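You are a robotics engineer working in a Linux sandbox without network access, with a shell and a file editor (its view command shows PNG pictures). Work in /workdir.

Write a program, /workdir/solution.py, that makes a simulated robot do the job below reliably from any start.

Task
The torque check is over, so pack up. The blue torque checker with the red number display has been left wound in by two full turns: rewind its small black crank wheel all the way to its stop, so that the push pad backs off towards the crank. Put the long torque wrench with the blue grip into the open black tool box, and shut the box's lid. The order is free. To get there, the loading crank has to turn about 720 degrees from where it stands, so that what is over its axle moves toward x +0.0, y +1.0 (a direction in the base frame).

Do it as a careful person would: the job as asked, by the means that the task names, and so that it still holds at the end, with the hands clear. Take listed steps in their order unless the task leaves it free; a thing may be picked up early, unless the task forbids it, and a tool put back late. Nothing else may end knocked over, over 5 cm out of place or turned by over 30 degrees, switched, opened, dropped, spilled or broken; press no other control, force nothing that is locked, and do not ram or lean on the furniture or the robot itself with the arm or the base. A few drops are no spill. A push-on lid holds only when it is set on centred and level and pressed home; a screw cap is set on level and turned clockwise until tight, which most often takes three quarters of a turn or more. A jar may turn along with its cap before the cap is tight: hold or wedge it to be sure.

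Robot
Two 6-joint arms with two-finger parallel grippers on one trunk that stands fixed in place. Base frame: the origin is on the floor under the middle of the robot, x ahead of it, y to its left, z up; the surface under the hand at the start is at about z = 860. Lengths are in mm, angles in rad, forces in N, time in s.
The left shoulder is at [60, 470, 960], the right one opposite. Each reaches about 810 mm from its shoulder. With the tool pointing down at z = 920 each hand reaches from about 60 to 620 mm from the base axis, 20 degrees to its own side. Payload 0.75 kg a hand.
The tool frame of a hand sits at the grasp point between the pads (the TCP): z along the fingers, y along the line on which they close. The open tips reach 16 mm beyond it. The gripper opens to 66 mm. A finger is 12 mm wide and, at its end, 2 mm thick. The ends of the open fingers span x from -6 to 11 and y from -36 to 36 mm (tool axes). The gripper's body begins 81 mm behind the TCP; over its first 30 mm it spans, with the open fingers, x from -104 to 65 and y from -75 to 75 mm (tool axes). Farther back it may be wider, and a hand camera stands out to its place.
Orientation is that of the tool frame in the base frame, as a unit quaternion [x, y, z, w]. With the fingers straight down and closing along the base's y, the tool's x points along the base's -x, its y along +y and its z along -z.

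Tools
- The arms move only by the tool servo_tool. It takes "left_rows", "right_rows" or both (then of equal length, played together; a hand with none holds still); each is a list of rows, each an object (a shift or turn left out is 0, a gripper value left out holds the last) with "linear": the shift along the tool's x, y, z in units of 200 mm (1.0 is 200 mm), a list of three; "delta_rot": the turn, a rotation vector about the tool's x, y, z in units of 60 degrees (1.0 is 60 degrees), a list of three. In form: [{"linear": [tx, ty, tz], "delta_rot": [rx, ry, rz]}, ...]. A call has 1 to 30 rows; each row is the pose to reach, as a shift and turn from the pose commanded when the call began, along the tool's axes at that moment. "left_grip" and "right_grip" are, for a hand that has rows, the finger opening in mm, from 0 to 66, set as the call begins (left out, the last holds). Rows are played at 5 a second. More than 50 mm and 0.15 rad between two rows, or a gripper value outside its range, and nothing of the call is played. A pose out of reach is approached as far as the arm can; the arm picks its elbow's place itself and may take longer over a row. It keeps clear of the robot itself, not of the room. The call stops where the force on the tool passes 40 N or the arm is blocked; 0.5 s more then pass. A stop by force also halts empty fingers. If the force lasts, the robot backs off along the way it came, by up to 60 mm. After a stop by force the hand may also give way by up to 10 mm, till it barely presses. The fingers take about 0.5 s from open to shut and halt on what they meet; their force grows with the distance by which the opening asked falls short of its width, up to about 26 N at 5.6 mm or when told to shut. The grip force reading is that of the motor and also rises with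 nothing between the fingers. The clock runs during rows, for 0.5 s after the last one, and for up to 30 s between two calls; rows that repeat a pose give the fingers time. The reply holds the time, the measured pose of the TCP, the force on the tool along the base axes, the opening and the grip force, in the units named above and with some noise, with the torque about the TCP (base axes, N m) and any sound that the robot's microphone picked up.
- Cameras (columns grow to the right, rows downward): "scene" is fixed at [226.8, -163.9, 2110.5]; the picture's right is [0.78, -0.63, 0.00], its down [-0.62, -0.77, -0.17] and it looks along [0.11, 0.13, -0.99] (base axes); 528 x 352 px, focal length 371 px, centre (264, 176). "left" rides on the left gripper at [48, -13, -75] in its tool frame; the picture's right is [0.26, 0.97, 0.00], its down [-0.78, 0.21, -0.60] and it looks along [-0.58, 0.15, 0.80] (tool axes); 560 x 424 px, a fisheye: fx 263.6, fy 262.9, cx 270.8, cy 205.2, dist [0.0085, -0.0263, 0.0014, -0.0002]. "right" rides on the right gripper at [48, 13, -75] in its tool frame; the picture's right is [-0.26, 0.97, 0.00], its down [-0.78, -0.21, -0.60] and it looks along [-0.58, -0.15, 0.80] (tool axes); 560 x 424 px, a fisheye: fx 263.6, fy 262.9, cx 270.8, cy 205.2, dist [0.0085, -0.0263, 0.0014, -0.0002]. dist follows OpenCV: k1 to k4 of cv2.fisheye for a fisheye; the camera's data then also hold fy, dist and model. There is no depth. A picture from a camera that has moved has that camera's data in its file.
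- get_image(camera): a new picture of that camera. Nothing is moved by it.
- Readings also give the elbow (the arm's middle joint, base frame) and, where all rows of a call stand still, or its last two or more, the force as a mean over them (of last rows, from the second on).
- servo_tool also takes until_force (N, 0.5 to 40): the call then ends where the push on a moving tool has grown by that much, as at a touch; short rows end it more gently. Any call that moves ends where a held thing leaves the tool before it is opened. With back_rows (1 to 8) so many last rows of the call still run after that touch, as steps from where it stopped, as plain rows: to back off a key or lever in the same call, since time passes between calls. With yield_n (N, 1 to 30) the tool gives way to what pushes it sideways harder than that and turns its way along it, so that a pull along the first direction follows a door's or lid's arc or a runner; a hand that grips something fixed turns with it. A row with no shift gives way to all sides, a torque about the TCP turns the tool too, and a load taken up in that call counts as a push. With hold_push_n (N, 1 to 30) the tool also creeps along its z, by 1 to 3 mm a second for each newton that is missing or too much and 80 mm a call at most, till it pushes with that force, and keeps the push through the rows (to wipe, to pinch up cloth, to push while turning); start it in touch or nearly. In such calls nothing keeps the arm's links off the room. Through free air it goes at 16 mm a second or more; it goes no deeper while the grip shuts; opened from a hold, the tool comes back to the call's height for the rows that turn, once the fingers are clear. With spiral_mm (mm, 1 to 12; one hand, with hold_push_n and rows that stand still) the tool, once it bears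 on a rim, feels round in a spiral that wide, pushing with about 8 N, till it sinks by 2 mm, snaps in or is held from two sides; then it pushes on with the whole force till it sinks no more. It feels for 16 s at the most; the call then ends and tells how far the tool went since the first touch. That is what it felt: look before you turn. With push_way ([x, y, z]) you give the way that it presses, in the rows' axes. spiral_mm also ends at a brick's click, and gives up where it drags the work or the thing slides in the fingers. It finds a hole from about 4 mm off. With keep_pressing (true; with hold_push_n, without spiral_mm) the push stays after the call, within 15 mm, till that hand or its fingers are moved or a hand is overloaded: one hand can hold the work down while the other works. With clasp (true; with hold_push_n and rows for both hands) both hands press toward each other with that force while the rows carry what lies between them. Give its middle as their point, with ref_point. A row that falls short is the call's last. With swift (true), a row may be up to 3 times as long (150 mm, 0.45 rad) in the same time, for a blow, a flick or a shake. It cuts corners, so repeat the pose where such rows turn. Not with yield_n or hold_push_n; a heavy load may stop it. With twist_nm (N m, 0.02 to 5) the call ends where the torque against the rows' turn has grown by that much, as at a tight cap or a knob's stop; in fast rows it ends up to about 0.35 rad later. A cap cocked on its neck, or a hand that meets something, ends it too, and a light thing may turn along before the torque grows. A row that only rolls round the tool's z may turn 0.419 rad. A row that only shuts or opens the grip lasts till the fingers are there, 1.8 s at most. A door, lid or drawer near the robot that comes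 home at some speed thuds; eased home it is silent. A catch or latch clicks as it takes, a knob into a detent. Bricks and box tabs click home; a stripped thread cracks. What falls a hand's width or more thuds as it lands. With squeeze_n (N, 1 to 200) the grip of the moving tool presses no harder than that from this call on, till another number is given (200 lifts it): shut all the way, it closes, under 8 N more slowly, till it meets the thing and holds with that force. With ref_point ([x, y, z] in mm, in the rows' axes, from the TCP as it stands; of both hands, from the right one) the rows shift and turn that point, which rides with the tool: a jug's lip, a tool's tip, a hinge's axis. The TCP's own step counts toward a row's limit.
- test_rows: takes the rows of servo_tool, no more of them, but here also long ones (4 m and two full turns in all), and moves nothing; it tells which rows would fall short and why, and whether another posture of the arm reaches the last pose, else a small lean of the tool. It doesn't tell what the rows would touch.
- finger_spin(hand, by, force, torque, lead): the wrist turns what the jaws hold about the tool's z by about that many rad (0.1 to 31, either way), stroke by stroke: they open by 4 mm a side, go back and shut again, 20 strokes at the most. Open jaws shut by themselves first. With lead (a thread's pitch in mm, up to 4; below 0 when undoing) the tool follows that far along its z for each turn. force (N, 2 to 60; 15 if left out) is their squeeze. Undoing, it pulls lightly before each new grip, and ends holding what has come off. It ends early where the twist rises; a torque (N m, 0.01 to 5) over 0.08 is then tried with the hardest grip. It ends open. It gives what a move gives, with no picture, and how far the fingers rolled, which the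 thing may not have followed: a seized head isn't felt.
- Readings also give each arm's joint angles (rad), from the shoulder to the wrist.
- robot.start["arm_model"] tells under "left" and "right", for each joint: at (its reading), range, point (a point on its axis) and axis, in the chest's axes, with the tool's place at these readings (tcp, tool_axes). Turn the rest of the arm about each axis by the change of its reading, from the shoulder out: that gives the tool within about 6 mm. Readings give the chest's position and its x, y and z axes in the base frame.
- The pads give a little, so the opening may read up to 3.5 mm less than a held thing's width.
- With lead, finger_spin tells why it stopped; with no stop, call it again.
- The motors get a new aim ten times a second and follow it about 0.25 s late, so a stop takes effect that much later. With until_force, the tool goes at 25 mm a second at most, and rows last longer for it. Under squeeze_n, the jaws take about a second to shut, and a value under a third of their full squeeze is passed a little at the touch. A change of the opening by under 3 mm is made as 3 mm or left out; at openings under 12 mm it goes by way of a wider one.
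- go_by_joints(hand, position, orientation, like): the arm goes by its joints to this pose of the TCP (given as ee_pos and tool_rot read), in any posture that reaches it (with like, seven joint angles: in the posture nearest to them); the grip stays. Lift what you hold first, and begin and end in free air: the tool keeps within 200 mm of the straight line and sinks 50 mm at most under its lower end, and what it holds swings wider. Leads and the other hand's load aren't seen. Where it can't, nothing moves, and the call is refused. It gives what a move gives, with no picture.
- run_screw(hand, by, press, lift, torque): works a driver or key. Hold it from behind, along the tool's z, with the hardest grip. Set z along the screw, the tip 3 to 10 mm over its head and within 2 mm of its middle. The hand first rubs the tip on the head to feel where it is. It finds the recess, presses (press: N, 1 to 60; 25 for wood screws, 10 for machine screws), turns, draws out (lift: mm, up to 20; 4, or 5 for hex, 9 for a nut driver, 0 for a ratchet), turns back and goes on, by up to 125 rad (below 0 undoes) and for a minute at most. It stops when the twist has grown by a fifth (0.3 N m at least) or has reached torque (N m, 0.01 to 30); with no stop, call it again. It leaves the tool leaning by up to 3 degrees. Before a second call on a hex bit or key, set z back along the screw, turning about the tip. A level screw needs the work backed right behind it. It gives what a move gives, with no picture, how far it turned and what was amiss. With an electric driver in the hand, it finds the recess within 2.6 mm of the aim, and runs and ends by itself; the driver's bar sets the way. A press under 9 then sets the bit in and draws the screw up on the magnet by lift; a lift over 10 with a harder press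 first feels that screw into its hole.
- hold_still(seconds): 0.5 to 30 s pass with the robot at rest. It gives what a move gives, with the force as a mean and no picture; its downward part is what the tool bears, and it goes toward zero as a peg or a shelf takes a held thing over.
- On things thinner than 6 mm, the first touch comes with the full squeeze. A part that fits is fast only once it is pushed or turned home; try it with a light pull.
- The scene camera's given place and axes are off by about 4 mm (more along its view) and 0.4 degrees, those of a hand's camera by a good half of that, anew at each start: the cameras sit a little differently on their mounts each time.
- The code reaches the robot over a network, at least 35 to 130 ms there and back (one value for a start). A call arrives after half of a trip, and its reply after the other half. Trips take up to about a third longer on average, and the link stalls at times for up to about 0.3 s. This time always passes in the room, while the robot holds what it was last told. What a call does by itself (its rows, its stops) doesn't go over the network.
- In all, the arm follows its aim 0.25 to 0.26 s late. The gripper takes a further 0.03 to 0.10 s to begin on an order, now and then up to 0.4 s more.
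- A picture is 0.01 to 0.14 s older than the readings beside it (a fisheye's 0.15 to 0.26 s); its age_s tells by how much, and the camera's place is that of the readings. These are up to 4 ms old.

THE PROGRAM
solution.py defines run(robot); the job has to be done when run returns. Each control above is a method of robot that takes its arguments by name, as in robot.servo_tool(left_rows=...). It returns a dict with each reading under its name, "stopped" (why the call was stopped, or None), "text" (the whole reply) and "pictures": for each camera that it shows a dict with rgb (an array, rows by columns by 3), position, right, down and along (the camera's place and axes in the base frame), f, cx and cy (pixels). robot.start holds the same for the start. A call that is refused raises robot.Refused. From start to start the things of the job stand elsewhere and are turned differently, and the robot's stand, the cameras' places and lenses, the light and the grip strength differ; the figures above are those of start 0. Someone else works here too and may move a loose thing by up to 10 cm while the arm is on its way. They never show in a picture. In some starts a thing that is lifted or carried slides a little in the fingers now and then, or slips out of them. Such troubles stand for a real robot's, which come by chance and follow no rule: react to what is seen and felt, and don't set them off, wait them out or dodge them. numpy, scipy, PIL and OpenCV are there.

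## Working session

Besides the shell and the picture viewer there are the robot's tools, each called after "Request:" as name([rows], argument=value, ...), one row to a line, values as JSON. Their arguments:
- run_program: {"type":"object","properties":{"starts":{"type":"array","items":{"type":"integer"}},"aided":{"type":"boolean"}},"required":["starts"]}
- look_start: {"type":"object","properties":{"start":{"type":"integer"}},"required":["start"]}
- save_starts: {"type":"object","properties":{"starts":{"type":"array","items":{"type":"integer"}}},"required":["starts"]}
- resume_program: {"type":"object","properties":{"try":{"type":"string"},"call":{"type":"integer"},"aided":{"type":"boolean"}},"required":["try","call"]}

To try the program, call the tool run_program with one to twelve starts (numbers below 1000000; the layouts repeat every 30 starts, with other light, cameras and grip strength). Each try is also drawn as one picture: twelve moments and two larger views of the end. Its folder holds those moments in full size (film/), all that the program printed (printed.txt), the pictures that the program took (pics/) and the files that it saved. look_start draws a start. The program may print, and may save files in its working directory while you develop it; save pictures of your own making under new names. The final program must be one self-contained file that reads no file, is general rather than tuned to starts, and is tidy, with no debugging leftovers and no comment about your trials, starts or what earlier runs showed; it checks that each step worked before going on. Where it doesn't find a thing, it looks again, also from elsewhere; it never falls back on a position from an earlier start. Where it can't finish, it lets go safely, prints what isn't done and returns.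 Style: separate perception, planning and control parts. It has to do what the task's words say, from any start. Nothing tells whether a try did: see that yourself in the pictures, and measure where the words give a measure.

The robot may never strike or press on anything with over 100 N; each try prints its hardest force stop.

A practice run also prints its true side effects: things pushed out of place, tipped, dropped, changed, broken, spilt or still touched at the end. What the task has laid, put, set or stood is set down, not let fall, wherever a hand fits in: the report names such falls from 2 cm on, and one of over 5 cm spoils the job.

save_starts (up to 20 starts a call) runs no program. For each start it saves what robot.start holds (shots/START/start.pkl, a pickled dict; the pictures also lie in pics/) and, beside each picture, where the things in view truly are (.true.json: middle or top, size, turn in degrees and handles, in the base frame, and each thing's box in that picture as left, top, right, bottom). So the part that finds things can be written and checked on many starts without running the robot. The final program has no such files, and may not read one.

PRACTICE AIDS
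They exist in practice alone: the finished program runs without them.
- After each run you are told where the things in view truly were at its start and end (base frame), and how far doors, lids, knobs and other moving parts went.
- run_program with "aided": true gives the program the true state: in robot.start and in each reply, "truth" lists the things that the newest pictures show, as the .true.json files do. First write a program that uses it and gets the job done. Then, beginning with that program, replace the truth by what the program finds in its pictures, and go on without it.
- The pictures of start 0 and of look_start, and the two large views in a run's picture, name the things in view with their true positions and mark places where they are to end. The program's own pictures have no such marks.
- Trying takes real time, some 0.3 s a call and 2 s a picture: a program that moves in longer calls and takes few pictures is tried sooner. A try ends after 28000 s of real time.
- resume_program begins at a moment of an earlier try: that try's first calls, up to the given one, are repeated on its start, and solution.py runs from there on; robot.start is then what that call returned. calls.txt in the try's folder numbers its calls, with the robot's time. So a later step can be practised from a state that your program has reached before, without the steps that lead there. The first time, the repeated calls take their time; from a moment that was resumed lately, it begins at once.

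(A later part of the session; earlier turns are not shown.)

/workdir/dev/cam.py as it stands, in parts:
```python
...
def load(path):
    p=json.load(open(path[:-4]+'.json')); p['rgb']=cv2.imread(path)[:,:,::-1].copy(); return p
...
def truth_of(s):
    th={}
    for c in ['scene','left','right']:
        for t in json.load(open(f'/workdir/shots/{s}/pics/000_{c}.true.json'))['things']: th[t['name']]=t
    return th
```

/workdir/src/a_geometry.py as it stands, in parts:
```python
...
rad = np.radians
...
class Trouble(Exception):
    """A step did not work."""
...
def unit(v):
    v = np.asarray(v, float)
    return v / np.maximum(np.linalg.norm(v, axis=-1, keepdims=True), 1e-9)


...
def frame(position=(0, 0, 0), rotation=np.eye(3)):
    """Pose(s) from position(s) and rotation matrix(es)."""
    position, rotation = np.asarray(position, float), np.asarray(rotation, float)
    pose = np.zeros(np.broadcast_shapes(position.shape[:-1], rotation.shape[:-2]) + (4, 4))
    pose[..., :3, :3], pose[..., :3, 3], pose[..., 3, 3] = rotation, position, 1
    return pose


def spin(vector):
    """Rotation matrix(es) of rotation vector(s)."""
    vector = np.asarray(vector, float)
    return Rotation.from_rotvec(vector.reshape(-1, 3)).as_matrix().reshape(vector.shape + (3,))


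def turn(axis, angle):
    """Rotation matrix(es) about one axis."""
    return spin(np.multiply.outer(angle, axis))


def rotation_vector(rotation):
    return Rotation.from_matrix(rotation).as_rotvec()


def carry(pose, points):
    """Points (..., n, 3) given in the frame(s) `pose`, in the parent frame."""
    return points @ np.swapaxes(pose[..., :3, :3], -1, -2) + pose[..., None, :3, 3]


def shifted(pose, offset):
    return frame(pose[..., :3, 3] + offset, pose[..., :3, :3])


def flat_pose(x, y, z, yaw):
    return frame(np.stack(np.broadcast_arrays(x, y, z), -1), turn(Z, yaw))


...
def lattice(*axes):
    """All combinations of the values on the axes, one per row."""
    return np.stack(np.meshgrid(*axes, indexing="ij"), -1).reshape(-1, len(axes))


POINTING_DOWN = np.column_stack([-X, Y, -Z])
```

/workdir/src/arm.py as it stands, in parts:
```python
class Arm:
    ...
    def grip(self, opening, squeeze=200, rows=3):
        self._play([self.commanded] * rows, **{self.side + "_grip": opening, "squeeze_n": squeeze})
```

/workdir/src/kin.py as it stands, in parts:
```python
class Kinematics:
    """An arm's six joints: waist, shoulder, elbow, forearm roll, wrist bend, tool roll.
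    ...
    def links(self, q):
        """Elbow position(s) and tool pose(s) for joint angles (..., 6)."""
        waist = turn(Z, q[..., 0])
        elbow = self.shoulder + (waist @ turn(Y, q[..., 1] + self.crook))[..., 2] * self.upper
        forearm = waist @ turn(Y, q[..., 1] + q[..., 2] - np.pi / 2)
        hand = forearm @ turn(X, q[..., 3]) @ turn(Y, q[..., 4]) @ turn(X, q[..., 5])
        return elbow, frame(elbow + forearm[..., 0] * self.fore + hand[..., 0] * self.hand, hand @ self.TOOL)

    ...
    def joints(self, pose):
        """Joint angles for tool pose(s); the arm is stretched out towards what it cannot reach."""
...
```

```bash
cd /workdir; cat > src/b_things.py <<'E'
# ======================================================================================
# The things of the job: their shapes and where they stand
# ======================================================================================

BENCH = 860.0


def blocks(pose, *extents):
    """Solid blocks given by their (x0, x1, y0, y1, z0, z1) in a frame, as (pose, half size) pairs."""
    spans = np.array(extents, float).reshape(-1, 3, 2)
    return [(pose @ frame(span.mean(1)), (span[:, 1] - span[:, 0]) / 2) for span in spans]


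@dataclass(frozen=True)
class Box:
    """The tool box. Its frame lies on the bench under its middle, y pointing at the hinge.

    The lid's frame lies on the hinge; the shut lid reaches out along -y and rises along z.
    """
    pose: np.ndarray
    lid: float

    HALF_LENGTH, HALF_WIDTH, RIM, FLOOR = 197.0, 101.0, 123.0, 7.0
    HINGE = np.array([0.0, 106.0, 124.0])
    LID_FRONT, LID_TOP, WIDE_OPEN = -207.0, 51.0, rad(105)

    def lid_pose(self, angle=None):
        return self.pose @ frame(self.HINGE, turn(-X, self.lid if angle is None else angle))

    def solids(self):
        a, b, h, front, top = self.HALF_LENGTH, self.HALF_WIDTH, self.RIM, self.LID_FRONT, self.LID_TOP
        body = blocks(self.pose, (-a - 3, a + 3, -b - 5, -b + 3, 0, h), (-a - 3, a + 3, b - 3, b + 3, 0, h),
                      (-a - 3, -a + 3, -b, b, 0, h), (a - 3, a + 3, -b, b, 0, h), (-a, a, -b, b, 0, self.FLOOR))
        lid = blocks(self.lid_pose(), (-a, a, front, 0, top - 4, top), (-a, a, front - 4, front + 3, -6, top - 6),
                     (-a - 3, -a + 3, front, 0, 0, top), (a - 3, a + 3, front, 0, 0, top),
                     (-a, a, -6, 0, 0, top), (-80, 80, -122, -92, top, top + 35))
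        return body + lid

    def holds(self, point):
        x, y, _ = carry(np.linalg.inv(self.pose), point[None])[0]
        return abs(x) < self.HALF_LENGTH and abs(y) < self.HALF_WIDTH


@dataclass(frozen=True)
class Wrench:
    """The torque wrench. Its frame lies in its middle, x pointing at the blue grip."""
    pose: np.ndarray

    HALF_LENGTH, RADIUS, SHAFT_RADIUS, GRIP_FROM, HEAD_TO = 166.0, 13.0, 8.0, 64.0, -136.0
    BALANCE = 0.0

    def ends(self):
        return carry(self.pose, np.outer([-1, 1], X) * self.HALF_LENGTH)


@dataclass(frozen=True)
class Checker:
    """The torque checker. Its frame lies on the crank's axle, x pointing along it into the checker.

    The crank's angle counts from the peg being on top, in the sense that winds the pad back.
    """
    pose: np.ndarray

    THROW, PEG_RADIUS, PEG_SPAN = 35.0, 8.0, (-68.0, -17.0)
    WHEEL_RADIUS, WHEEL_SPAN = 45.0, (-17.0, -7.0)
    PLATE = (40.0, 240.0, -120.0, 380.0, -55.0, -25.0)
    BEARING = (55.0, 85.0, -25.0, 25.0, -25.0, 20.0)
    AXLE_HEIGHT = 55.0

    @classmethod
    def peg(cls, angle, x):
        """Point(s) on the peg's axis, in the checker's frame."""
        return np.stack(np.broadcast_arrays(x, cls.THROW * np.sin(angle), cls.THROW * np.cos(angle)), -1)

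    def solids(self, with_crank=True):
        r = self.WHEEL_RADIUS
        crank = [(self.PEG_SPAN[0], 55, -r, r, -r, r)] if with_crank else []
        return blocks(self.pose, self.PLATE, self.BEARING, (80, 200, -45, 345, -25, 35),
                      (175, 240, 55, 285, -25, 95), *crank)

    def surroundings(self):
        """The bench, and the walls and cabinets behind and beside it."""
        return blocks(self.pose, (-2000, 2000, -2000, 2000, -500, -self.AXLE_HEIGHT),
                      (310, 2000, -2000, 2000, -500, 2000), (-2000, 2000, 520, 2000, -500, 2000))
E
cat > src/d_planning.py <<'E'
# ======================================================================================
# Planning
# ======================================================================================

E
cat src/kin.py >> src/d_planning.py; cat >> src/d_planning.py <<'E'


TIP = 16.0


def hand_spheres(opening, tips):
    """Spheres (x, y, z, radius) that cover a hand, in the tool frame."""
    finger = [(15, 16, -38, 12), (17, 18, -58, 12)] + ([(3, 2, 12, 4), (7, 7, -3, 7), (11, 12, -20, 9)] if tips else [])
    spheres = [(i * x, j * (opening / 2 + y), z, r) for x, y, z, r in finger for i in (-1, 1) for j in (-1, 1)]
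    spheres += [(x, y, -92, 15) for x in (-8, 10) for y in np.linspace(-61, 61, 6)]
    spheres += [(x, y, z, r) for x, z, r in ((53, -86, 14), (-72, -122, 20), (-96, -116, 20)) for y in (-11, 11)]
    spheres += [(-45, 0, -128, 14), (-5, 0, -120, 28), (0, 0, -157, 35), (0, 0, -197, 38)]
    return np.array(spheres, float)


def wrench_spheres(in_hand):
    """Spheres that cover a wrench whose pose in the tool frame is `in_hand`."""
    points = carry(in_hand, np.outer(np.linspace(-152, 152, 11), X))
    return np.column_stack([points, np.full(len(points), 16.0)])


def arm_spheres(kin, q, hand):
    """Centres (..., n, 3) and radii of the spheres that cover an arm with its hand."""
    elbow, tool = kin.links(q)
    wrist = tool[..., :3, 3] - tool[..., :3, 2] * kin.hand
    fore, upper = np.linspace(0.13, 1, 8)[:, None], np.linspace(0.15, 0.6, 4)[:, None]
    centres = [carry(tool, hand[:, :3]), wrist[..., None, :] * (1 - fore) + elbow[..., None, :] * fore,
               elbow[..., None, :] * (1 - upper) + kin.shoulder * upper]
    return np.concatenate(centres, -2), np.concatenate([hand[:, 3], [36, 34, 30, 26, 26, 26, 32, 42], [38] * 4])


def arm_solids(kin, q):
    """A resting arm as an obstacle for the other one."""
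    elbow, tool = kin.links(q)
    wrist = tool[:3, 3] - tool[:3, 2] * kin.hand
    solids = blocks(tool, (-115, 65, -75, 75, -235, -75), (-30, 30, -62, 62, -75, TIP))
    for start, end in ((kin.shoulder - 100 * Z, kin.shoulder), (kin.shoulder, elbow), (elbow, wrist)):
        along = Rotation.align_vectors([end - start], [X])[0].as_matrix()
        solids += blocks(frame(start, along), (-35, np.linalg.norm(end - start) + 35, -38, 38, -38, 38))
    return solids


def clearance(kin, q, hand, solids):
    """Least distance between the arm at joint angles (..., 6) and the solids."""
    centres, radii = arm_spheres(kin, q, hand)
    flat = centres.reshape(-1, 3).astype(np.float32)
    least = np.full(len(flat), np.inf, np.float32)
    for pose, half in solids:
        pose = pose.astype(np.float32)
        beyond = np.maximum(np.abs((flat - pose[:3, 3]) @ pose[:3, :3]) - half.astype(np.float32), 0)
        least = np.minimum(least, np.einsum("ij,ij->i", beyond, beyond))
    return (np.sqrt(least).reshape(centres.shape[:-1]) - radii).min(-1)


def room(kin, poses, hand, solids):
    """Rates paths (n, k, 4, 4) by their least clearance, less a charge near the joints' limits.

    `solids` holds one list of obstacles for each of the k steps. Paths that can't be followed get -inf.
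    """
    q = kin.joints(poses)
    slack = kin.slack(q).min(-1)
    usable = (slack > 0.04) & (np.abs(np.diff(q, axis=1)).max((1, 2), initial=0) < 1.0)
    rating = np.full(len(poses), -np.inf)
    if usable.any():
        gaps = np.min([clearance(kin, q[usable, k], hand, around) for k, around in enumerate(solids)], 0)
        rating[usable] = np.minimum(gaps, 28) - 50 * np.maximum(0.22 - slack[usable], 0)
    return rating


def joint_line(start, end, step=0.05):
    travel = np.abs(end - start) * (1, 1, 1, 0.5, 0.5, 0.4)
    return np.linspace(start, end, 2 + int(travel.max() / step))[1:]


def plan_route(kin, start, goal, hand, solids, level=None):
    """Joint angles along a way through free air, by up to two random stopovers.

    `level` is a direction in the tool frame that should stay about level.
    """
    rng = np.random.default_rng(0)
    ends = np.array([start, goal])
    end_gaps = clearance(kin, ends, hand, solids)
    least_slack = min(0.03, kin.slack(ends).min())

    def slope(q):
        return np.zeros(q.shape[:-1]) if level is None else np.abs(kin.pose(q)[..., 2, :3] @ level)

    def free(q, wanted):
        from_ends = np.abs(q[:, None] - ends)[..., :3].max(-1)
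        needed = np.minimum(wanted, (end_gaps - 3 + 60 * from_ends).min(-1))
        return ((clearance(kin, q, hand, solids) >= needed) & (kin.slack(q) >= least_slack)
                & (slope(q) < slope(ends).max() + 0.2))

    def length(a, b):
        return np.linalg.norm((a - b) * (1, 1, 1, 0.3, 0.4, 0.2), axis=-1)

    for wanted in (30, 20, 10):
        if free(joint_line(start, goal), wanted).all():
            return joint_line(start, goal)
        between = kin.pose(start + rng.uniform(-0.1, 1.1, (500, 1)) * (goal - start))
        scale = rng.uniform(0.2, 1, (500, 1))
        swing = spin(scale * rng.normal(0, (0.3, 0.3, 0.5) if level is None else (0.05, 0.05, 0.6), (500, 3)))
        stops = kin.joints(frame(between[:, :3, 3] + scale * rng.normal((0, 0, 60), (120, 120, 90), (500, 3)),
                                 swing @ between[:, :3, :3]))
        stops = stops[free(stops, wanted + 10)][:120]
        first = [s for s in stops if free(joint_line(start, s), wanted).all()]
        last = [s for s in stops if free(joint_line(s, goal), wanted).all()]
        pairs = sorted(((a, b) for a in first for b in last),
                       key=lambda p: length(start, p[0]) + length(*p) + length(p[1], goal))
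        for a, b in pairs[:300]:
            if free(joint_line(a, b), wanted).all():
                return np.concatenate([joint_line(start, a), joint_line(a, b), joint_line(b, goal)])
    raise Trouble("there is no free way for the arm")


# ---- the wrench ----------------------------------------------------------------------

PICK_OPENING, DROP_OPENING, LOOK_HEIGHT = 46.0, 30.0, 110.0
CARRY_HEIGHT = BENCH + Box.RIM + 55


def wrench_grasp(flip, pitch, roll):
    """Tool pose(s) in the frame of a lying wrench, the fingers across the shaft at its balance."""
    rotation = turn(X, roll) @ turn(Y, pitch) @ turn(Z, flip) @ POINTING_DOWN
    return frame(Wrench.BALANCE * X - rotation[..., 2] * (TIP - 10), rotation)


def rising(poses, heights):
    """Paths (n, k, 4, 4) that go straight up from the poses."""
    return shifted(poses[:, None], np.outer(heights, Z))


def rate_placings(kin, box, in_hand, solids):
    """Tool poses that lay a wrench held at `in_hand` on the box's floor, and their ratings."""
    options = lattice((-1, 1), (-12, 0, 12), (-10, 0, 10), rad([-12, -6, 0, 6, 12]))
    end, along, across, roll = options.T
    shaft = unit(in_hand[:3, 0] * (1, 0, 1))
    lying = box.pose @ frame(np.column_stack([along, across, np.full(len(end), box.FLOOR + Wrench.RADIUS)]),
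                             turn(Z, (1 - end) * np.pi / 2) @ turn(X, roll))
    upright = np.column_stack([shaft, Y, np.cross(shaft, Y)])
    upright = upright if upright[2, 2] < 0 else upright * (1, -1, -1)
    tools = lying @ np.linalg.inv(frame(in_hand[:3, 3], upright))
    paths = rising(tools, np.linspace(0, CARRY_HEIGHT - BENCH - box.FLOOR - Wrench.RADIUS, 4))
    rating = room(kin, paths, hand_spheres(DROP_OPENING, tips=False), [solids] * 4)
    return tools, rating - 0.25 * np.abs(along) - 0.05 * np.abs(across) - 8 * np.abs(roll)


def plan_placing(kin, box, in_hand, solids, start):
    tools, rating = rate_placings(kin, box, in_hand, solids)
    best = np.argmax(rating - 0.7 * np.abs(kin.joints(tools) - start)[:, 3:].sum(-1))
    if rating[best] < 0:
        raise Trouble("the hand can't get the wrench into the box")
    return tools[best]


def plan_pick(kins, wrench, box, solids):
    """Chooses the arm and the grasp (tool pose in the wrench's frame) that suit picking and placing."""
    plans = []
    rolls = rad(np.arange(-28, 29, 7))
    for side, kin in kins.items():
        for flip, pitch in lattice((0, np.pi), rad(np.arange(-48, 49, 8))):
            grasps = wrench_grasp(flip, pitch, rolls)
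            paths = rising(wrench.pose @ grasps, (0, 40, LOOK_HEIGHT, CARRY_HEIGHT - BENCH))
            picks = room(kin, paths, hand_spheres(PICK_OPENING, tips=False), [solids[side]] * 4) - 22 * np.abs(rolls)
            best = np.argmax(picks)
            if picks[best] > -10:
                tools, places = rate_placings(kin, box, np.linalg.inv(grasps[best]), solids[side])
                travel = np.abs(kin.joints(tools) - kin.joints(paths[best, -1]))[:, 3:].sum(-1)
                twist = abs(kin.joints(paths[best, -1])[5])
                both = np.minimum(picks[best], places + 6) + 0.4 * (picks[best] + places)
                plans.append(((both - 0.7 * travel).max() - 9 * abs(pitch) - 0.7 * twist, side, grasps[best]))
    rating, side, grasp = max(plans, key=lambda plan: plan[0], default=(-np.inf, None, None))
    if rating < -15:
        raise Trouble("no hand can take the wrench from where it lies to the box")
    return side, grasp


# ---- the lid -------------------------------------------------------------------------

PINCH_OPENING, STAND_OFF = 50.0, 50.0


@dataclass(frozen=True)
class Stroke:
    """A hand's part in shutting the lid: its poses in the lid's frame at a first and a last lid angle."""
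    side: str
    angles: tuple
    holds: np.ndarray
    rating: float

    def poses(self, box, angles):
        part = np.clip((np.asarray(angles) - self.angles[0]) / (self.angles[1] - self.angles[0]), 0, 1)
        return box.lid_pose(angles) @ blend_holds(self.holds[0], self.holds[1], part)


def blend_holds(first, last, part):
    """Poses between two that share the place of their fingertips."""
    swing = rotation_vector(last[..., :3, :3] @ np.swapaxes(first[..., :3, :3], -1, -2))
    rotation = spin(part[:, None] * swing[..., None, :]) @ first[..., None, :3, :3]
    tips = first[..., :3, 3] + TIP * first[..., :3, 2]
    return frame(tips[..., None, :] - TIP * rotation[..., 2], rotation)


def backed_off(poses, distance=STAND_OFF):
    return poses @ frame(-distance * Z)


def plan_push(kins, box, solids, start):
    """The best way to push the lid from the angle `start` to shut with the fingertips on its top."""
    angles = np.linspace(start, 0, 7)
    tilt, bearing, roll = lattice(rad([10, 25, 38, 50]), rad(np.arange(0, 360, 30)), rad(np.arange(0, 360, 45))).T
    rotations = turn(Z, bearing) @ turn(Y, tilt) @ turn(Z, roll - bearing) @ POINTING_DOWN
    hand, best = hand_spheres(0, tips=False), None
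    for side, kin in kins.items():
        around = [solids[side] + replace(box, lid=angle).solids() for angle in angles]
        for along in (-145, -100, -50, 0, 50, 100, 145):
            holds = frame(np.array([along, -170, box.LID_TOP]) - TIP * rotations[..., 2], rotations)
            ends = []
            for k in (0, -1):
                poses = box.lid_pose(angles[k]) @ holds
                rating = room(kin, np.stack([poses, backed_off(poses)], 1), hand, [around[k]] * 2) - 6 * tilt
                kept = np.argsort(-rating)[:40]
                kept = kept[rating[kept] > 0]
                ends.append((kept, rating[kept], kin.joints(poses[kept])))
            (firsts, first_rating, first_q), (lasts, last_rating, last_q) = ends
            travel = np.abs(first_q[:, None] - last_q)[..., 3:].sum(-1)
            promise = np.minimum(first_rating[:, None], last_rating) - 2.5 * travel - 0.02 * abs(along)
            if not promise.size:
                continue
            i, j = np.unravel_index(np.argsort(-promise, axis=None)[:25], promise.shape)
            paths = box.lid_pose(angles) @ blend_holds(holds[firsts[i]], holds[lasts[j]], np.linspace(0, 1, 7))
            rating = promise[i, j] + np.minimum(room(kin, paths, hand, around) - 20, 0)
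            k = np.argmax(rating)
            if best is None or rating[k] > best.rating:
                best = Stroke(side, (start, 0.0), holds[[firsts[i[k]], lasts[j[k]]]], rating[k])
    return best if best and best.rating > -5 else None


def plan_pull(kins, box, solids, end):
    """The best way to pinch the lid's front wall and draw the lid forward to the angle `end`."""
    angles = np.linspace(box.lid, end, 5)
    along, slant, flip = lattice((-160, -63, 63, 160), rad(np.arange(-60, 61, 10)), (0, np.pi)).T
    rotations = turn(Y, slant) @ turn(Z, flip)
    rim = np.column_stack([along, np.full(len(along), box.LID_FRONT + 1), np.full(len(along), 15.0)])
    holds = frame(rim, rotations)
    paths = box.lid_pose(angles) @ holds[:, None]
    paths = np.concatenate([backed_off(paths[:, :1], 75), paths, backed_off(paths[:, -1:], 75)], 1)
    best = None
    for side, kin in kins.items():
        around = [solids[side] + replace(box, lid=angle).solids() for angle in (angles[0], *angles, end)]
        rating = room(kin, paths, hand_spheres(PINCH_OPENING, tips=False), around)
        travel = np.abs(np.diff(kin.joints(paths), axis=1))[..., 3:].sum((1, 2))
        rating -= 6 * np.abs(slant) + 0.05 * np.abs(along) + 1.5 * travel
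        k = np.argmax(rating)
        if best is None or rating[k] > best.rating:
            best = Stroke(side, (box.lid, end), holds[[k, k]], rating[k])
    return best if best.rating > -5 else None
E
cat > dev/offl.py <<'E'
import sys,pickle,json,time; sys.path.insert(0,'/tmp'); sys.path.insert(0,'/workdir/dev')
import numpy as np
from sol import *
from cam import truth_of
np.set_printoptions(precision=2,suppress=True,linewidth=220)
def things(th):
    lid=th['tool box lid']; c=np.array(th['tool box']['centre'])
    box=Box(flat_pose(c[0],c[1],BENCH,rad(th['tool box']['yaw'])),rad(lid['now']))
    w=th['torque wrench']; wr=Wrench(flat_pose(*w['centre'],rad(w['yaw'])))
    ch=Checker(frame(th['loading crank']['pivot']))
    return box,wr,ch
def start(s): return pickle.load(open(f'/workdir/shots/{s}/start.pkl','rb'))
def kins_of(st):
    kins={s:Kinematics(st['arm_model'][s],np.array(st['chest position'])) for s in('left','right')}
    q={s:kins[s].joints(frame(st[s+'_ee_pos'],Rotation.from_quat(st[s+'_tool_rot']).as_matrix())) for s in kins}
    return kins,q
other={'left':'right','right':'left'}
E
cat src/a_geometry.py src/b_things.py src/d_planning.py > /tmp/sol.py; cat > dev/t_plan.py <<'E'
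from offl import *
for s in map(int,sys.argv[1:]):
    st=start(s); box,wr,ch=things(truth_of(s)); kins,q=kins_of(st)
    fixed={sd:ch.solids()+ch.surroundings()+arm_solids(kins[other[sd]],q[other[sd]]) for sd in kins}
    sol={sd:fixed[sd]+box.solids() for sd in kins}
    t=time.time()
    try:
        side,g=plan_pick(kins,wr,box,sol); K=kins[side]; pick=wr.pose@g; inh=np.linalg.inv(g)
        place=plan_placing(K,box,inh,sol[side],K.joints(pick))
        up=shifted(pick,Z*(CARRY_HEIGHT-873)); over=shifted(place,Z*(CARRY_HEIGHT-880))
        t1=time.time()
        r=plan_route(K,K.joints(up),K.joints(over),np.vstack([hand_spheres(16,True),wrench_spheres(inh)]),sol[side],inh[:3,0])
        loc=np.linalg.inv(box.pose)@place
        print(s,side,'pick z',g[:3,2],'cl %.0f'%clearance(K,K.joints(pick),hand_spheres(46,False),sol[side]),'place',loc[:2,3],loc[:3,2],'cl %.0f slack %.2f'%(clearance(K,K.joints(place),hand_spheres(30,False),sol[side]),K.slack(K.joints(place))),'route',len(r),'maxz %.0f'%K.pose(r)[:,2,3].max(),'t %.1f %.1f'%(t1-t,time.time()-t1))
    except Trouble as e: print(s,'TROUBLE',e)
    t=time.time()
    f=lambda p: None if p is None else (p.side,round(float(p.rating)),int(p.holds[0,0,3]))
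    print('     push',[f(plan_push(kins,box,fixed,rad(a))) for a in(105,70,55)],'pull',[f(plan_pull(kins,box,fixed,rad(a))) for a in (70,55)],'t %.1f'%(time.time()-t))
E
cd dev; python3 t_plan.py $(seq 0 19)
```

```text
0 right pick z [ 0.28  0.   -0.96] cl 30 place [-1.65  0.  ] [ 0.28  0.   -0.96] cl 22 slack 0.75 route 11 maxz 1049 t 0.2 0.0
     push [None, None, None] pull [('right', 20, 63), ('right', 11, -63)] t 0.3
1 right pick z [ 0.28 -0.12 -0.95] cl 30 place [1.65 0.  ] [-0.28  0.   -0.96] cl 22 slack 0.58 route 14 maxz 1046 t 0.1 0.0
     push [None, None, None] pull [('right', 18, 63), ('left', 12, -63)] t 0.3
2 right pick z [ 0.64  0.   -0.77] cl 23 place [-15.86   0.  ] [ 0.64  0.   -0.77] cl 22 slack 0.44 route 27 maxz 1068 t 0.1 0.3
     push [('left', 20, 146), ('left', 21, 145), ('left', 22, 97)] pull [None, None] t 0.6
3 right pick z [ 0.41 -0.22 -0.89] cl 24 place [2.44 9.43] [-0.41  0.1  -0.91] cl 21 slack 0.53 route 19 maxz 1138 t 0.1 0.2
     push [None, None, None] pull [('left', 21, -63), ('right', 11, 63)] t 0.4
4 right pick z [-0.64  0.   -0.77] cl 25 place [-15.86   0.  ] [ 0.64 -0.   -0.77] cl 19 slack 0.55 route 21 maxz 1070 t 0.1 0.3
     push [('right', 18, -146), ('left', 20, 101), ('right', 21, -145)] pull [None, None] t 0.6
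5 TROUBLE no hand can take the wrench from where it lies to the box
     push [None, None, None] pull [('left', 17, -63), ('left', 10, -63)] t 0.3
6 TROUBLE there is no free way for the arm
     push [None, None, None] pull [('left', 20, 63), ('left', 11, -63)] t 0.3
7 TROUBLE there is no free way for the arm
     push [None, None, None] pull [('right', 21, 63), ('right', 11, -63)] t 0.3
8 TROUBLE there is no free way for the arm
     push [None, None, None] pull [('left', 20, -63), ('left', 12, -63)] t 0.3
9 right pick z [-0.74 -0.16 -0.65] cl 4 place [-4.46  0.83] [ 0.74 -0.14 -0.65] cl 8 slack 0.24 route 22 maxz 1082 t 0.1 0.3
     push [('left', 21, 51), ('left', 21, 50), ('left', 22, 48)] pull [None, None] t 0.7
10 right pick z [-0.53  0.   -0.85] cl 30 place [-3.18  9.47] [ 0.53  0.09 -0.84] cl 20 slack 0.65 route 12 maxz 1060 t 0.1 0.3
     push [('right', 19, -146), ('right', 22, -143), ('right', 22, -143)] pull [('right', -1, -63), ('right', 0, -63)] t 0.6
11 right pick z [ 0.53  0.   -0.85] cl 30 place [-15.18   0.  ] [ 0.53  0.   -0.85] cl 22 slack 0.50 route 20 maxz 1048 t 0.1 0.0
     push [('left', 20, 3), ('left', 24, 0), ('left', 24, -1)] pull [('right', 5, -63), ('right', 2, -63)] t 0.7
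12 right pick z [-0.53  0.   -0.85] cl 30 place [3.18 0.  ] [-0.53  0.   -0.85] cl 22 slack 0.53 route 21 maxz 1083 t 0.1 0.3
     push [None, None, None] pull [('left', 20, -63), ('right', 10, 63)] t 0.3
13 TROUBLE there is no free way for the arm
     push [None, None, None] pull [('left', 21, -63), ('left', 10, -63)] t 0.3
14 TROUBLE there is no free way for the arm
     push [None, None, None] pull [('right', 21, 63), ('right', 11, -63)] t 0.3
15 TROUBLE there is no free way for the arm
     push [None, None, None] pull [('left', 19, -63), ('left', 11, -63)] t 0.3
16 right pick z [ 0.14  0.   -0.99] cl 42 place [-0.84  9.38] [ 0.14  0.1  -0.98] cl 22 slack 0.58 route 15 maxz 1051 t 0.1 0.0
     push [('left', 17, -147), ('left', 19, -151), ('left', 20, -150)] pull [('right', 12, -63), ('right', 6, -63)] t 0.4
17 right pick z [-0.64  0.   -0.77] cl 25 place [-15.86   0.  ] [ 0.64 -0.   -0.77] cl 22 slack 0.45 route 22 maxz 1069 t 0.1 0.3
     push [('left', 20, 101), ('left', 21, 145), ('left', 22, 97)] pull [None, None] t 0.7
18 right pick z [-0.14  0.   -0.99] cl 26 place [-0.84  0.  ] [ 0.14 -0.   -0.99] cl 22 slack 0.58 route 14 maxz 1050 t 0.1 0.0
     push [('right', 19, -55), ('right', 21, -5), ('right', 22, -5)] pull [('right', 18, -63), ('right', 10, -63)] t 0.6
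19 TROUBLE there is no free way for the arm
     push [None, None, None] pull [('right', 20, 63), ('left', 10, -63)] t 0.3
```

```bash
cd /workdir && ls -la . src dev runs && wc -l src/* dev/*.py && cat src/a_geometry.py src/b_things.py
```

```text
.:
total 56
drwxr-xr-x  9 agent agent  4096 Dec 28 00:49 .
drwxr-xr-x 22 root  root   4096 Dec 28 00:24 ..
drwxr-xr-x  2 agent agent  4096 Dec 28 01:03 dev
-rw-r--r--  1 agent agent   757 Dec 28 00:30 mont.py
drwxr-xr-x  2 agent agent  4096 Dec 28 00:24 pics
drwxr-xr-x  9 agent agent  4096 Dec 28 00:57 runs
drwxr-xr-x 22 agent agent  4096 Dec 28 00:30 shots
-rw-r--r--  1 agent agent   531 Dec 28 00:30 show_truth.py
-rw-r--r--  1 agent agent 10556 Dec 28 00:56 solution.py
drwxr-xr-x  2 agent agent  4096 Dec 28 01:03 src
drwxr-xr-x  3 agent agent  4096 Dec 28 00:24 start0
drwxr-xr-x  2 agent agent  4096 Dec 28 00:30 v

dev:
total 28
drwxr-xr-x 2 agent agent 4096 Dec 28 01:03 .
drwxr-xr-x 9 agent agent 4096 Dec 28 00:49 ..
-rw-r--r-- 1 agent agent 1880 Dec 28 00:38 cam.py
-rw-r--r-- 1 agent agent  381 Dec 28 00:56 dbg.py
-rw-r--r-- 1 agent agent 2797 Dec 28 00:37 lib0.py
-rw-r--r-- 1 agent agent  889 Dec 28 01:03 offl.py
-rw-r--r-- 1 agent agent 1391 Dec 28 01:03 t_plan.py

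runs:
total 36
drwxr-xr-x 9 agent agent 4096 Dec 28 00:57 .
drwxr-xr-x 9 agent agent 4096 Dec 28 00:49 ..
drwxr-xr-x 4 agent agent 4096 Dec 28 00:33 002_start0
drwxr-xr-x 4 agent agent 4096 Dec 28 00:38 003_start1
drwxr-xr-x 4 agent agent 4096 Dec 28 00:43 004_start0
drwxr-xr-x 4 agent agent 4096 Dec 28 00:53 005_start1
drwxr-xr-x 4 agent agent 4096 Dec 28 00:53 005_start7
drwxr-xr-x 4 agent agent 4096 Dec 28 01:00 006_start0
drwxr-xr-x 4 agent agent 4096 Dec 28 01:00 006_start1

src:
total 40
drwxr-xr-x 2 agent agent  4096 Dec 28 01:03 .
drwxr-xr-x 9 agent agent  4096 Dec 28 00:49 ..
-rw-r--r-- 1 agent agent  2720 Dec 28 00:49 a_geometry.py
-rw-r--r-- 1 agent agent  3041 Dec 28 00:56 arm.py
-rw-r--r-- 1 agent agent  3587 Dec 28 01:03 b_things.py
-rw-r--r-- 1 agent agent 15835 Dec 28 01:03 d_planning.py
-rw-r--r-- 1 agent agent  2590 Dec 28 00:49 kin.py
   86 src/a_geometry.py
   69 src/arm.py
   84 src/b_things.py
  307 src/d_planning.py
   46 src/kin.py
   32 dev/cam.py
   10 dev/dbg.py
   53 dev/lib0.py
   17 dev/offl.py
   18 dev/t_plan.py
  722 total
"""Packs up a torque checking bench: wrench into the tool box, lid shut, crank wound back.

Lengths are in mm and angles in rad, in the robot's base frame. Poses are 4x4 matrices.
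"""
from dataclasses import dataclass, replace

import cv2
import numpy as np
from scipy.spatial.transform import Rotation

rad = np.radians
X, Y, Z = np.eye(3)


class Trouble(Exception):
    """A step did not work."""


# ======================================================================================
# Geometry
# ======================================================================================

def unit(v):
    v = np.asarray(v, float)
    return v / np.maximum(np.linalg.norm(v, axis=-1, keepdims=True), 1e-9)


def wrap(angle):
    return (angle + np.pi) % (2 * np.pi) - np.pi


def frame(position=(0, 0, 0), rotation=np.eye(3)):
    """Pose(s) from position(s) and rotation matrix(es)."""
    position, rotation = np.asarray(position, float), np.asarray(rotation, float)
    pose = np.zeros(np.broadcast_shapes(position.shape[:-1], rotation.shape[:-2]) + (4, 4))
    pose[..., :3, :3], pose[..., :3, 3], pose[..., 3, 3] = rotation, position, 1
    return pose


def spin(vector):
    """Rotation matrix(es) of rotation vector(s)."""
    vector = np.asarray(vector, float)
    return Rotation.from_rotvec(vector.reshape(-1, 3)).as_matrix().reshape(vector.shape + (3,))


def turn(axis, angle):
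    """Rotation matrix(es) about one axis."""
    return spin(np.multiply.outer(angle, axis))


def rotation_vector(rotation):
    return Rotation.from_matrix(rotation).as_rotvec()


def carry(pose, points):
    """Points (..., n, 3) given in the frame(s) `pose`, in the parent frame."""
    return points @ np.swapaxes(pose[..., :3, :3], -1, -2) + pose[..., None, :3, 3]


def shifted(pose, offset):
    return frame(pose[..., :3, 3] + offset, pose[..., :3, :3])


def flat_pose(x, y, z, yaw):
    return frame(np.stack(np.broadcast_arrays(x, y, z), -1), turn(Z, yaw))


def heading(pose):
    return np.arctan2(pose[..., 1, 0], pose[..., 0, 0])


def pose_line(start, end, step, step_turn=0.08):
    """Evenly spaced poses after `start`, up to and including `end`."""
    shift = end[:3, 3] - start[:3, 3]
    swing = rotation_vector(end[:3, :3] @ start[:3, :3].T)
    count = int(max(1, np.ceil(np.linalg.norm(shift) / step), np.ceil(np.linalg.norm(swing) / step_turn)))
    part = np.arange(1, count + 1)[:, None] / count
    return frame(start[:3, 3] + part * shift, spin(part * swing) @ start[:3, :3])


def lattice(*axes):
    """All combinations of the values on the axes, one per row."""
    return np.stack(np.meshgrid(*axes, indexing="ij"), -1).reshape(-1, len(axes))


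POINTING_DOWN = np.column_stack([-X, Y, -Z])
# ======================================================================================
# The things of the job: their shapes and where they stand
# ======================================================================================

BENCH = 860.0


def blocks(pose, *extents):
    """Solid blocks given by their (x0, x1, y0, y1, z0, z1) in a frame, as (pose, half size) pairs."""
    spans = np.array(extents, float).reshape(-1, 3, 2)
    return [(pose @ frame(span.mean(1)), (span[:, 1] - span[:, 0]) / 2) for span in spans]


@dataclass(frozen=True)
class Box:
    """The tool box. Its frame lies on the bench under its middle, y pointing at the hinge.

    The lid's frame lies on the hinge; the shut lid reaches out along -y and rises along z.
    """
    pose: np.ndarray
    lid: float

    HALF_LENGTH, HALF_WIDTH, RIM, FLOOR = 197.0, 101.0, 123.0, 7.0
    HINGE = np.array([0.0, 106.0, 124.0])
    LID_FRONT, LID_TOP, WIDE_OPEN = -207.0, 51.0, rad(105)

    def lid_pose(self, angle=None):
        return self.pose @ frame(self.HINGE, turn(-X, self.lid if angle is None else angle))

    def solids(self):
        a, b, h, front, top = self.HALF_LENGTH, self.HALF_WIDTH, self.RIM, self.LID_FRONT, self.LID_TOP
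        body = blocks(self.pose, (-a - 3, a + 3, -b - 5, -b + 3, 0, h), (-a - 3, a + 3, b - 3, b + 3, 0, h),
                      (-a - 3, -a + 3, -b, b, 0, h), (a - 3, a + 3, -b, b, 0, h), (-a, a, -b, b, 0, self.FLOOR))
        lid = blocks(self.lid_pose(), (-a, a, front, 0, top - 4, top), (-a, a, front - 4, front + 3, -6, top - 6),
                     (-a - 3, -a + 3, front, 0, 0, top), (a - 3, a + 3, front, 0, 0, top),
                     (-a, a, -6, 0, 0, top), (-80, 80, -122, -92, top, top + 35))
        return body + lid

    def holds(self, point):
        x, y, _ = carry(np.linalg.inv(self.pose), point[None])[0]
        return abs(x) < self.HALF_LENGTH and abs(y) < self.HALF_WIDTH


@dataclass(frozen=True)
class Wrench:
    """The torque wrench. Its frame lies in its middle, x pointing at the blue grip."""
    pose: np.ndarray

    HALF_LENGTH, RADIUS, SHAFT_RADIUS, GRIP_FROM, HEAD_TO = 166.0, 13.0, 8.0, 64.0, -136.0
    BALANCE = 0.0

    def ends(self):
        return carry(self.pose, np.outer([-1, 1], X) * self.HALF_LENGTH)


@dataclass(frozen=True)
class Checker:
    """The torque checker. Its frame lies on the crank's axle, x pointing along it into the checker.

    The crank's angle counts from the peg being on top, in the sense that winds the pad back.
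    """
    pose: np.ndarray

    THROW, PEG_RADIUS, PEG_SPAN = 35.0, 8.0, (-68.0, -17.0)
    WHEEL_RADIUS, WHEEL_SPAN = 45.0, (-17.0, -7.0)
    PLATE = (40.0, 240.0, -120.0, 380.0, -55.0, -25.0)
    BEARING = (55.0, 85.0, -25.0, 25.0, -25.0, 20.0)
    AXLE_HEIGHT = 55.0

    @classmethod
    def peg(cls, angle, x):
        """Point(s) on the peg's axis, in the checker's frame."""
        return np.stack(np.broadcast_arrays(x, cls.THROW * np.sin(angle), cls.THROW * np.cos(angle)), -1)

    def solids(self, with_crank=True):
        r = self.WHEEL_RADIUS
        crank = [(self.PEG_SPAN[0], 55, -r, r, -r, r)] if with_crank else []
        return blocks(self.pose, self.PLATE, self.BEARING, (80, 200, -45, 345, -25, 35),
                      (175, 240, 55, 285, -25, 95), *crank)

    def surroundings(self):
        """The bench, and the walls and cabinets behind and beside it."""
        return blocks(self.pose, (-2000, 2000, -2000, 2000, -500, -self.AXLE_HEIGHT),
                      (310, 2000, -2000, 2000, -500, 2000), (-2000, 2000, 520, 2000, -500, 2000))
```

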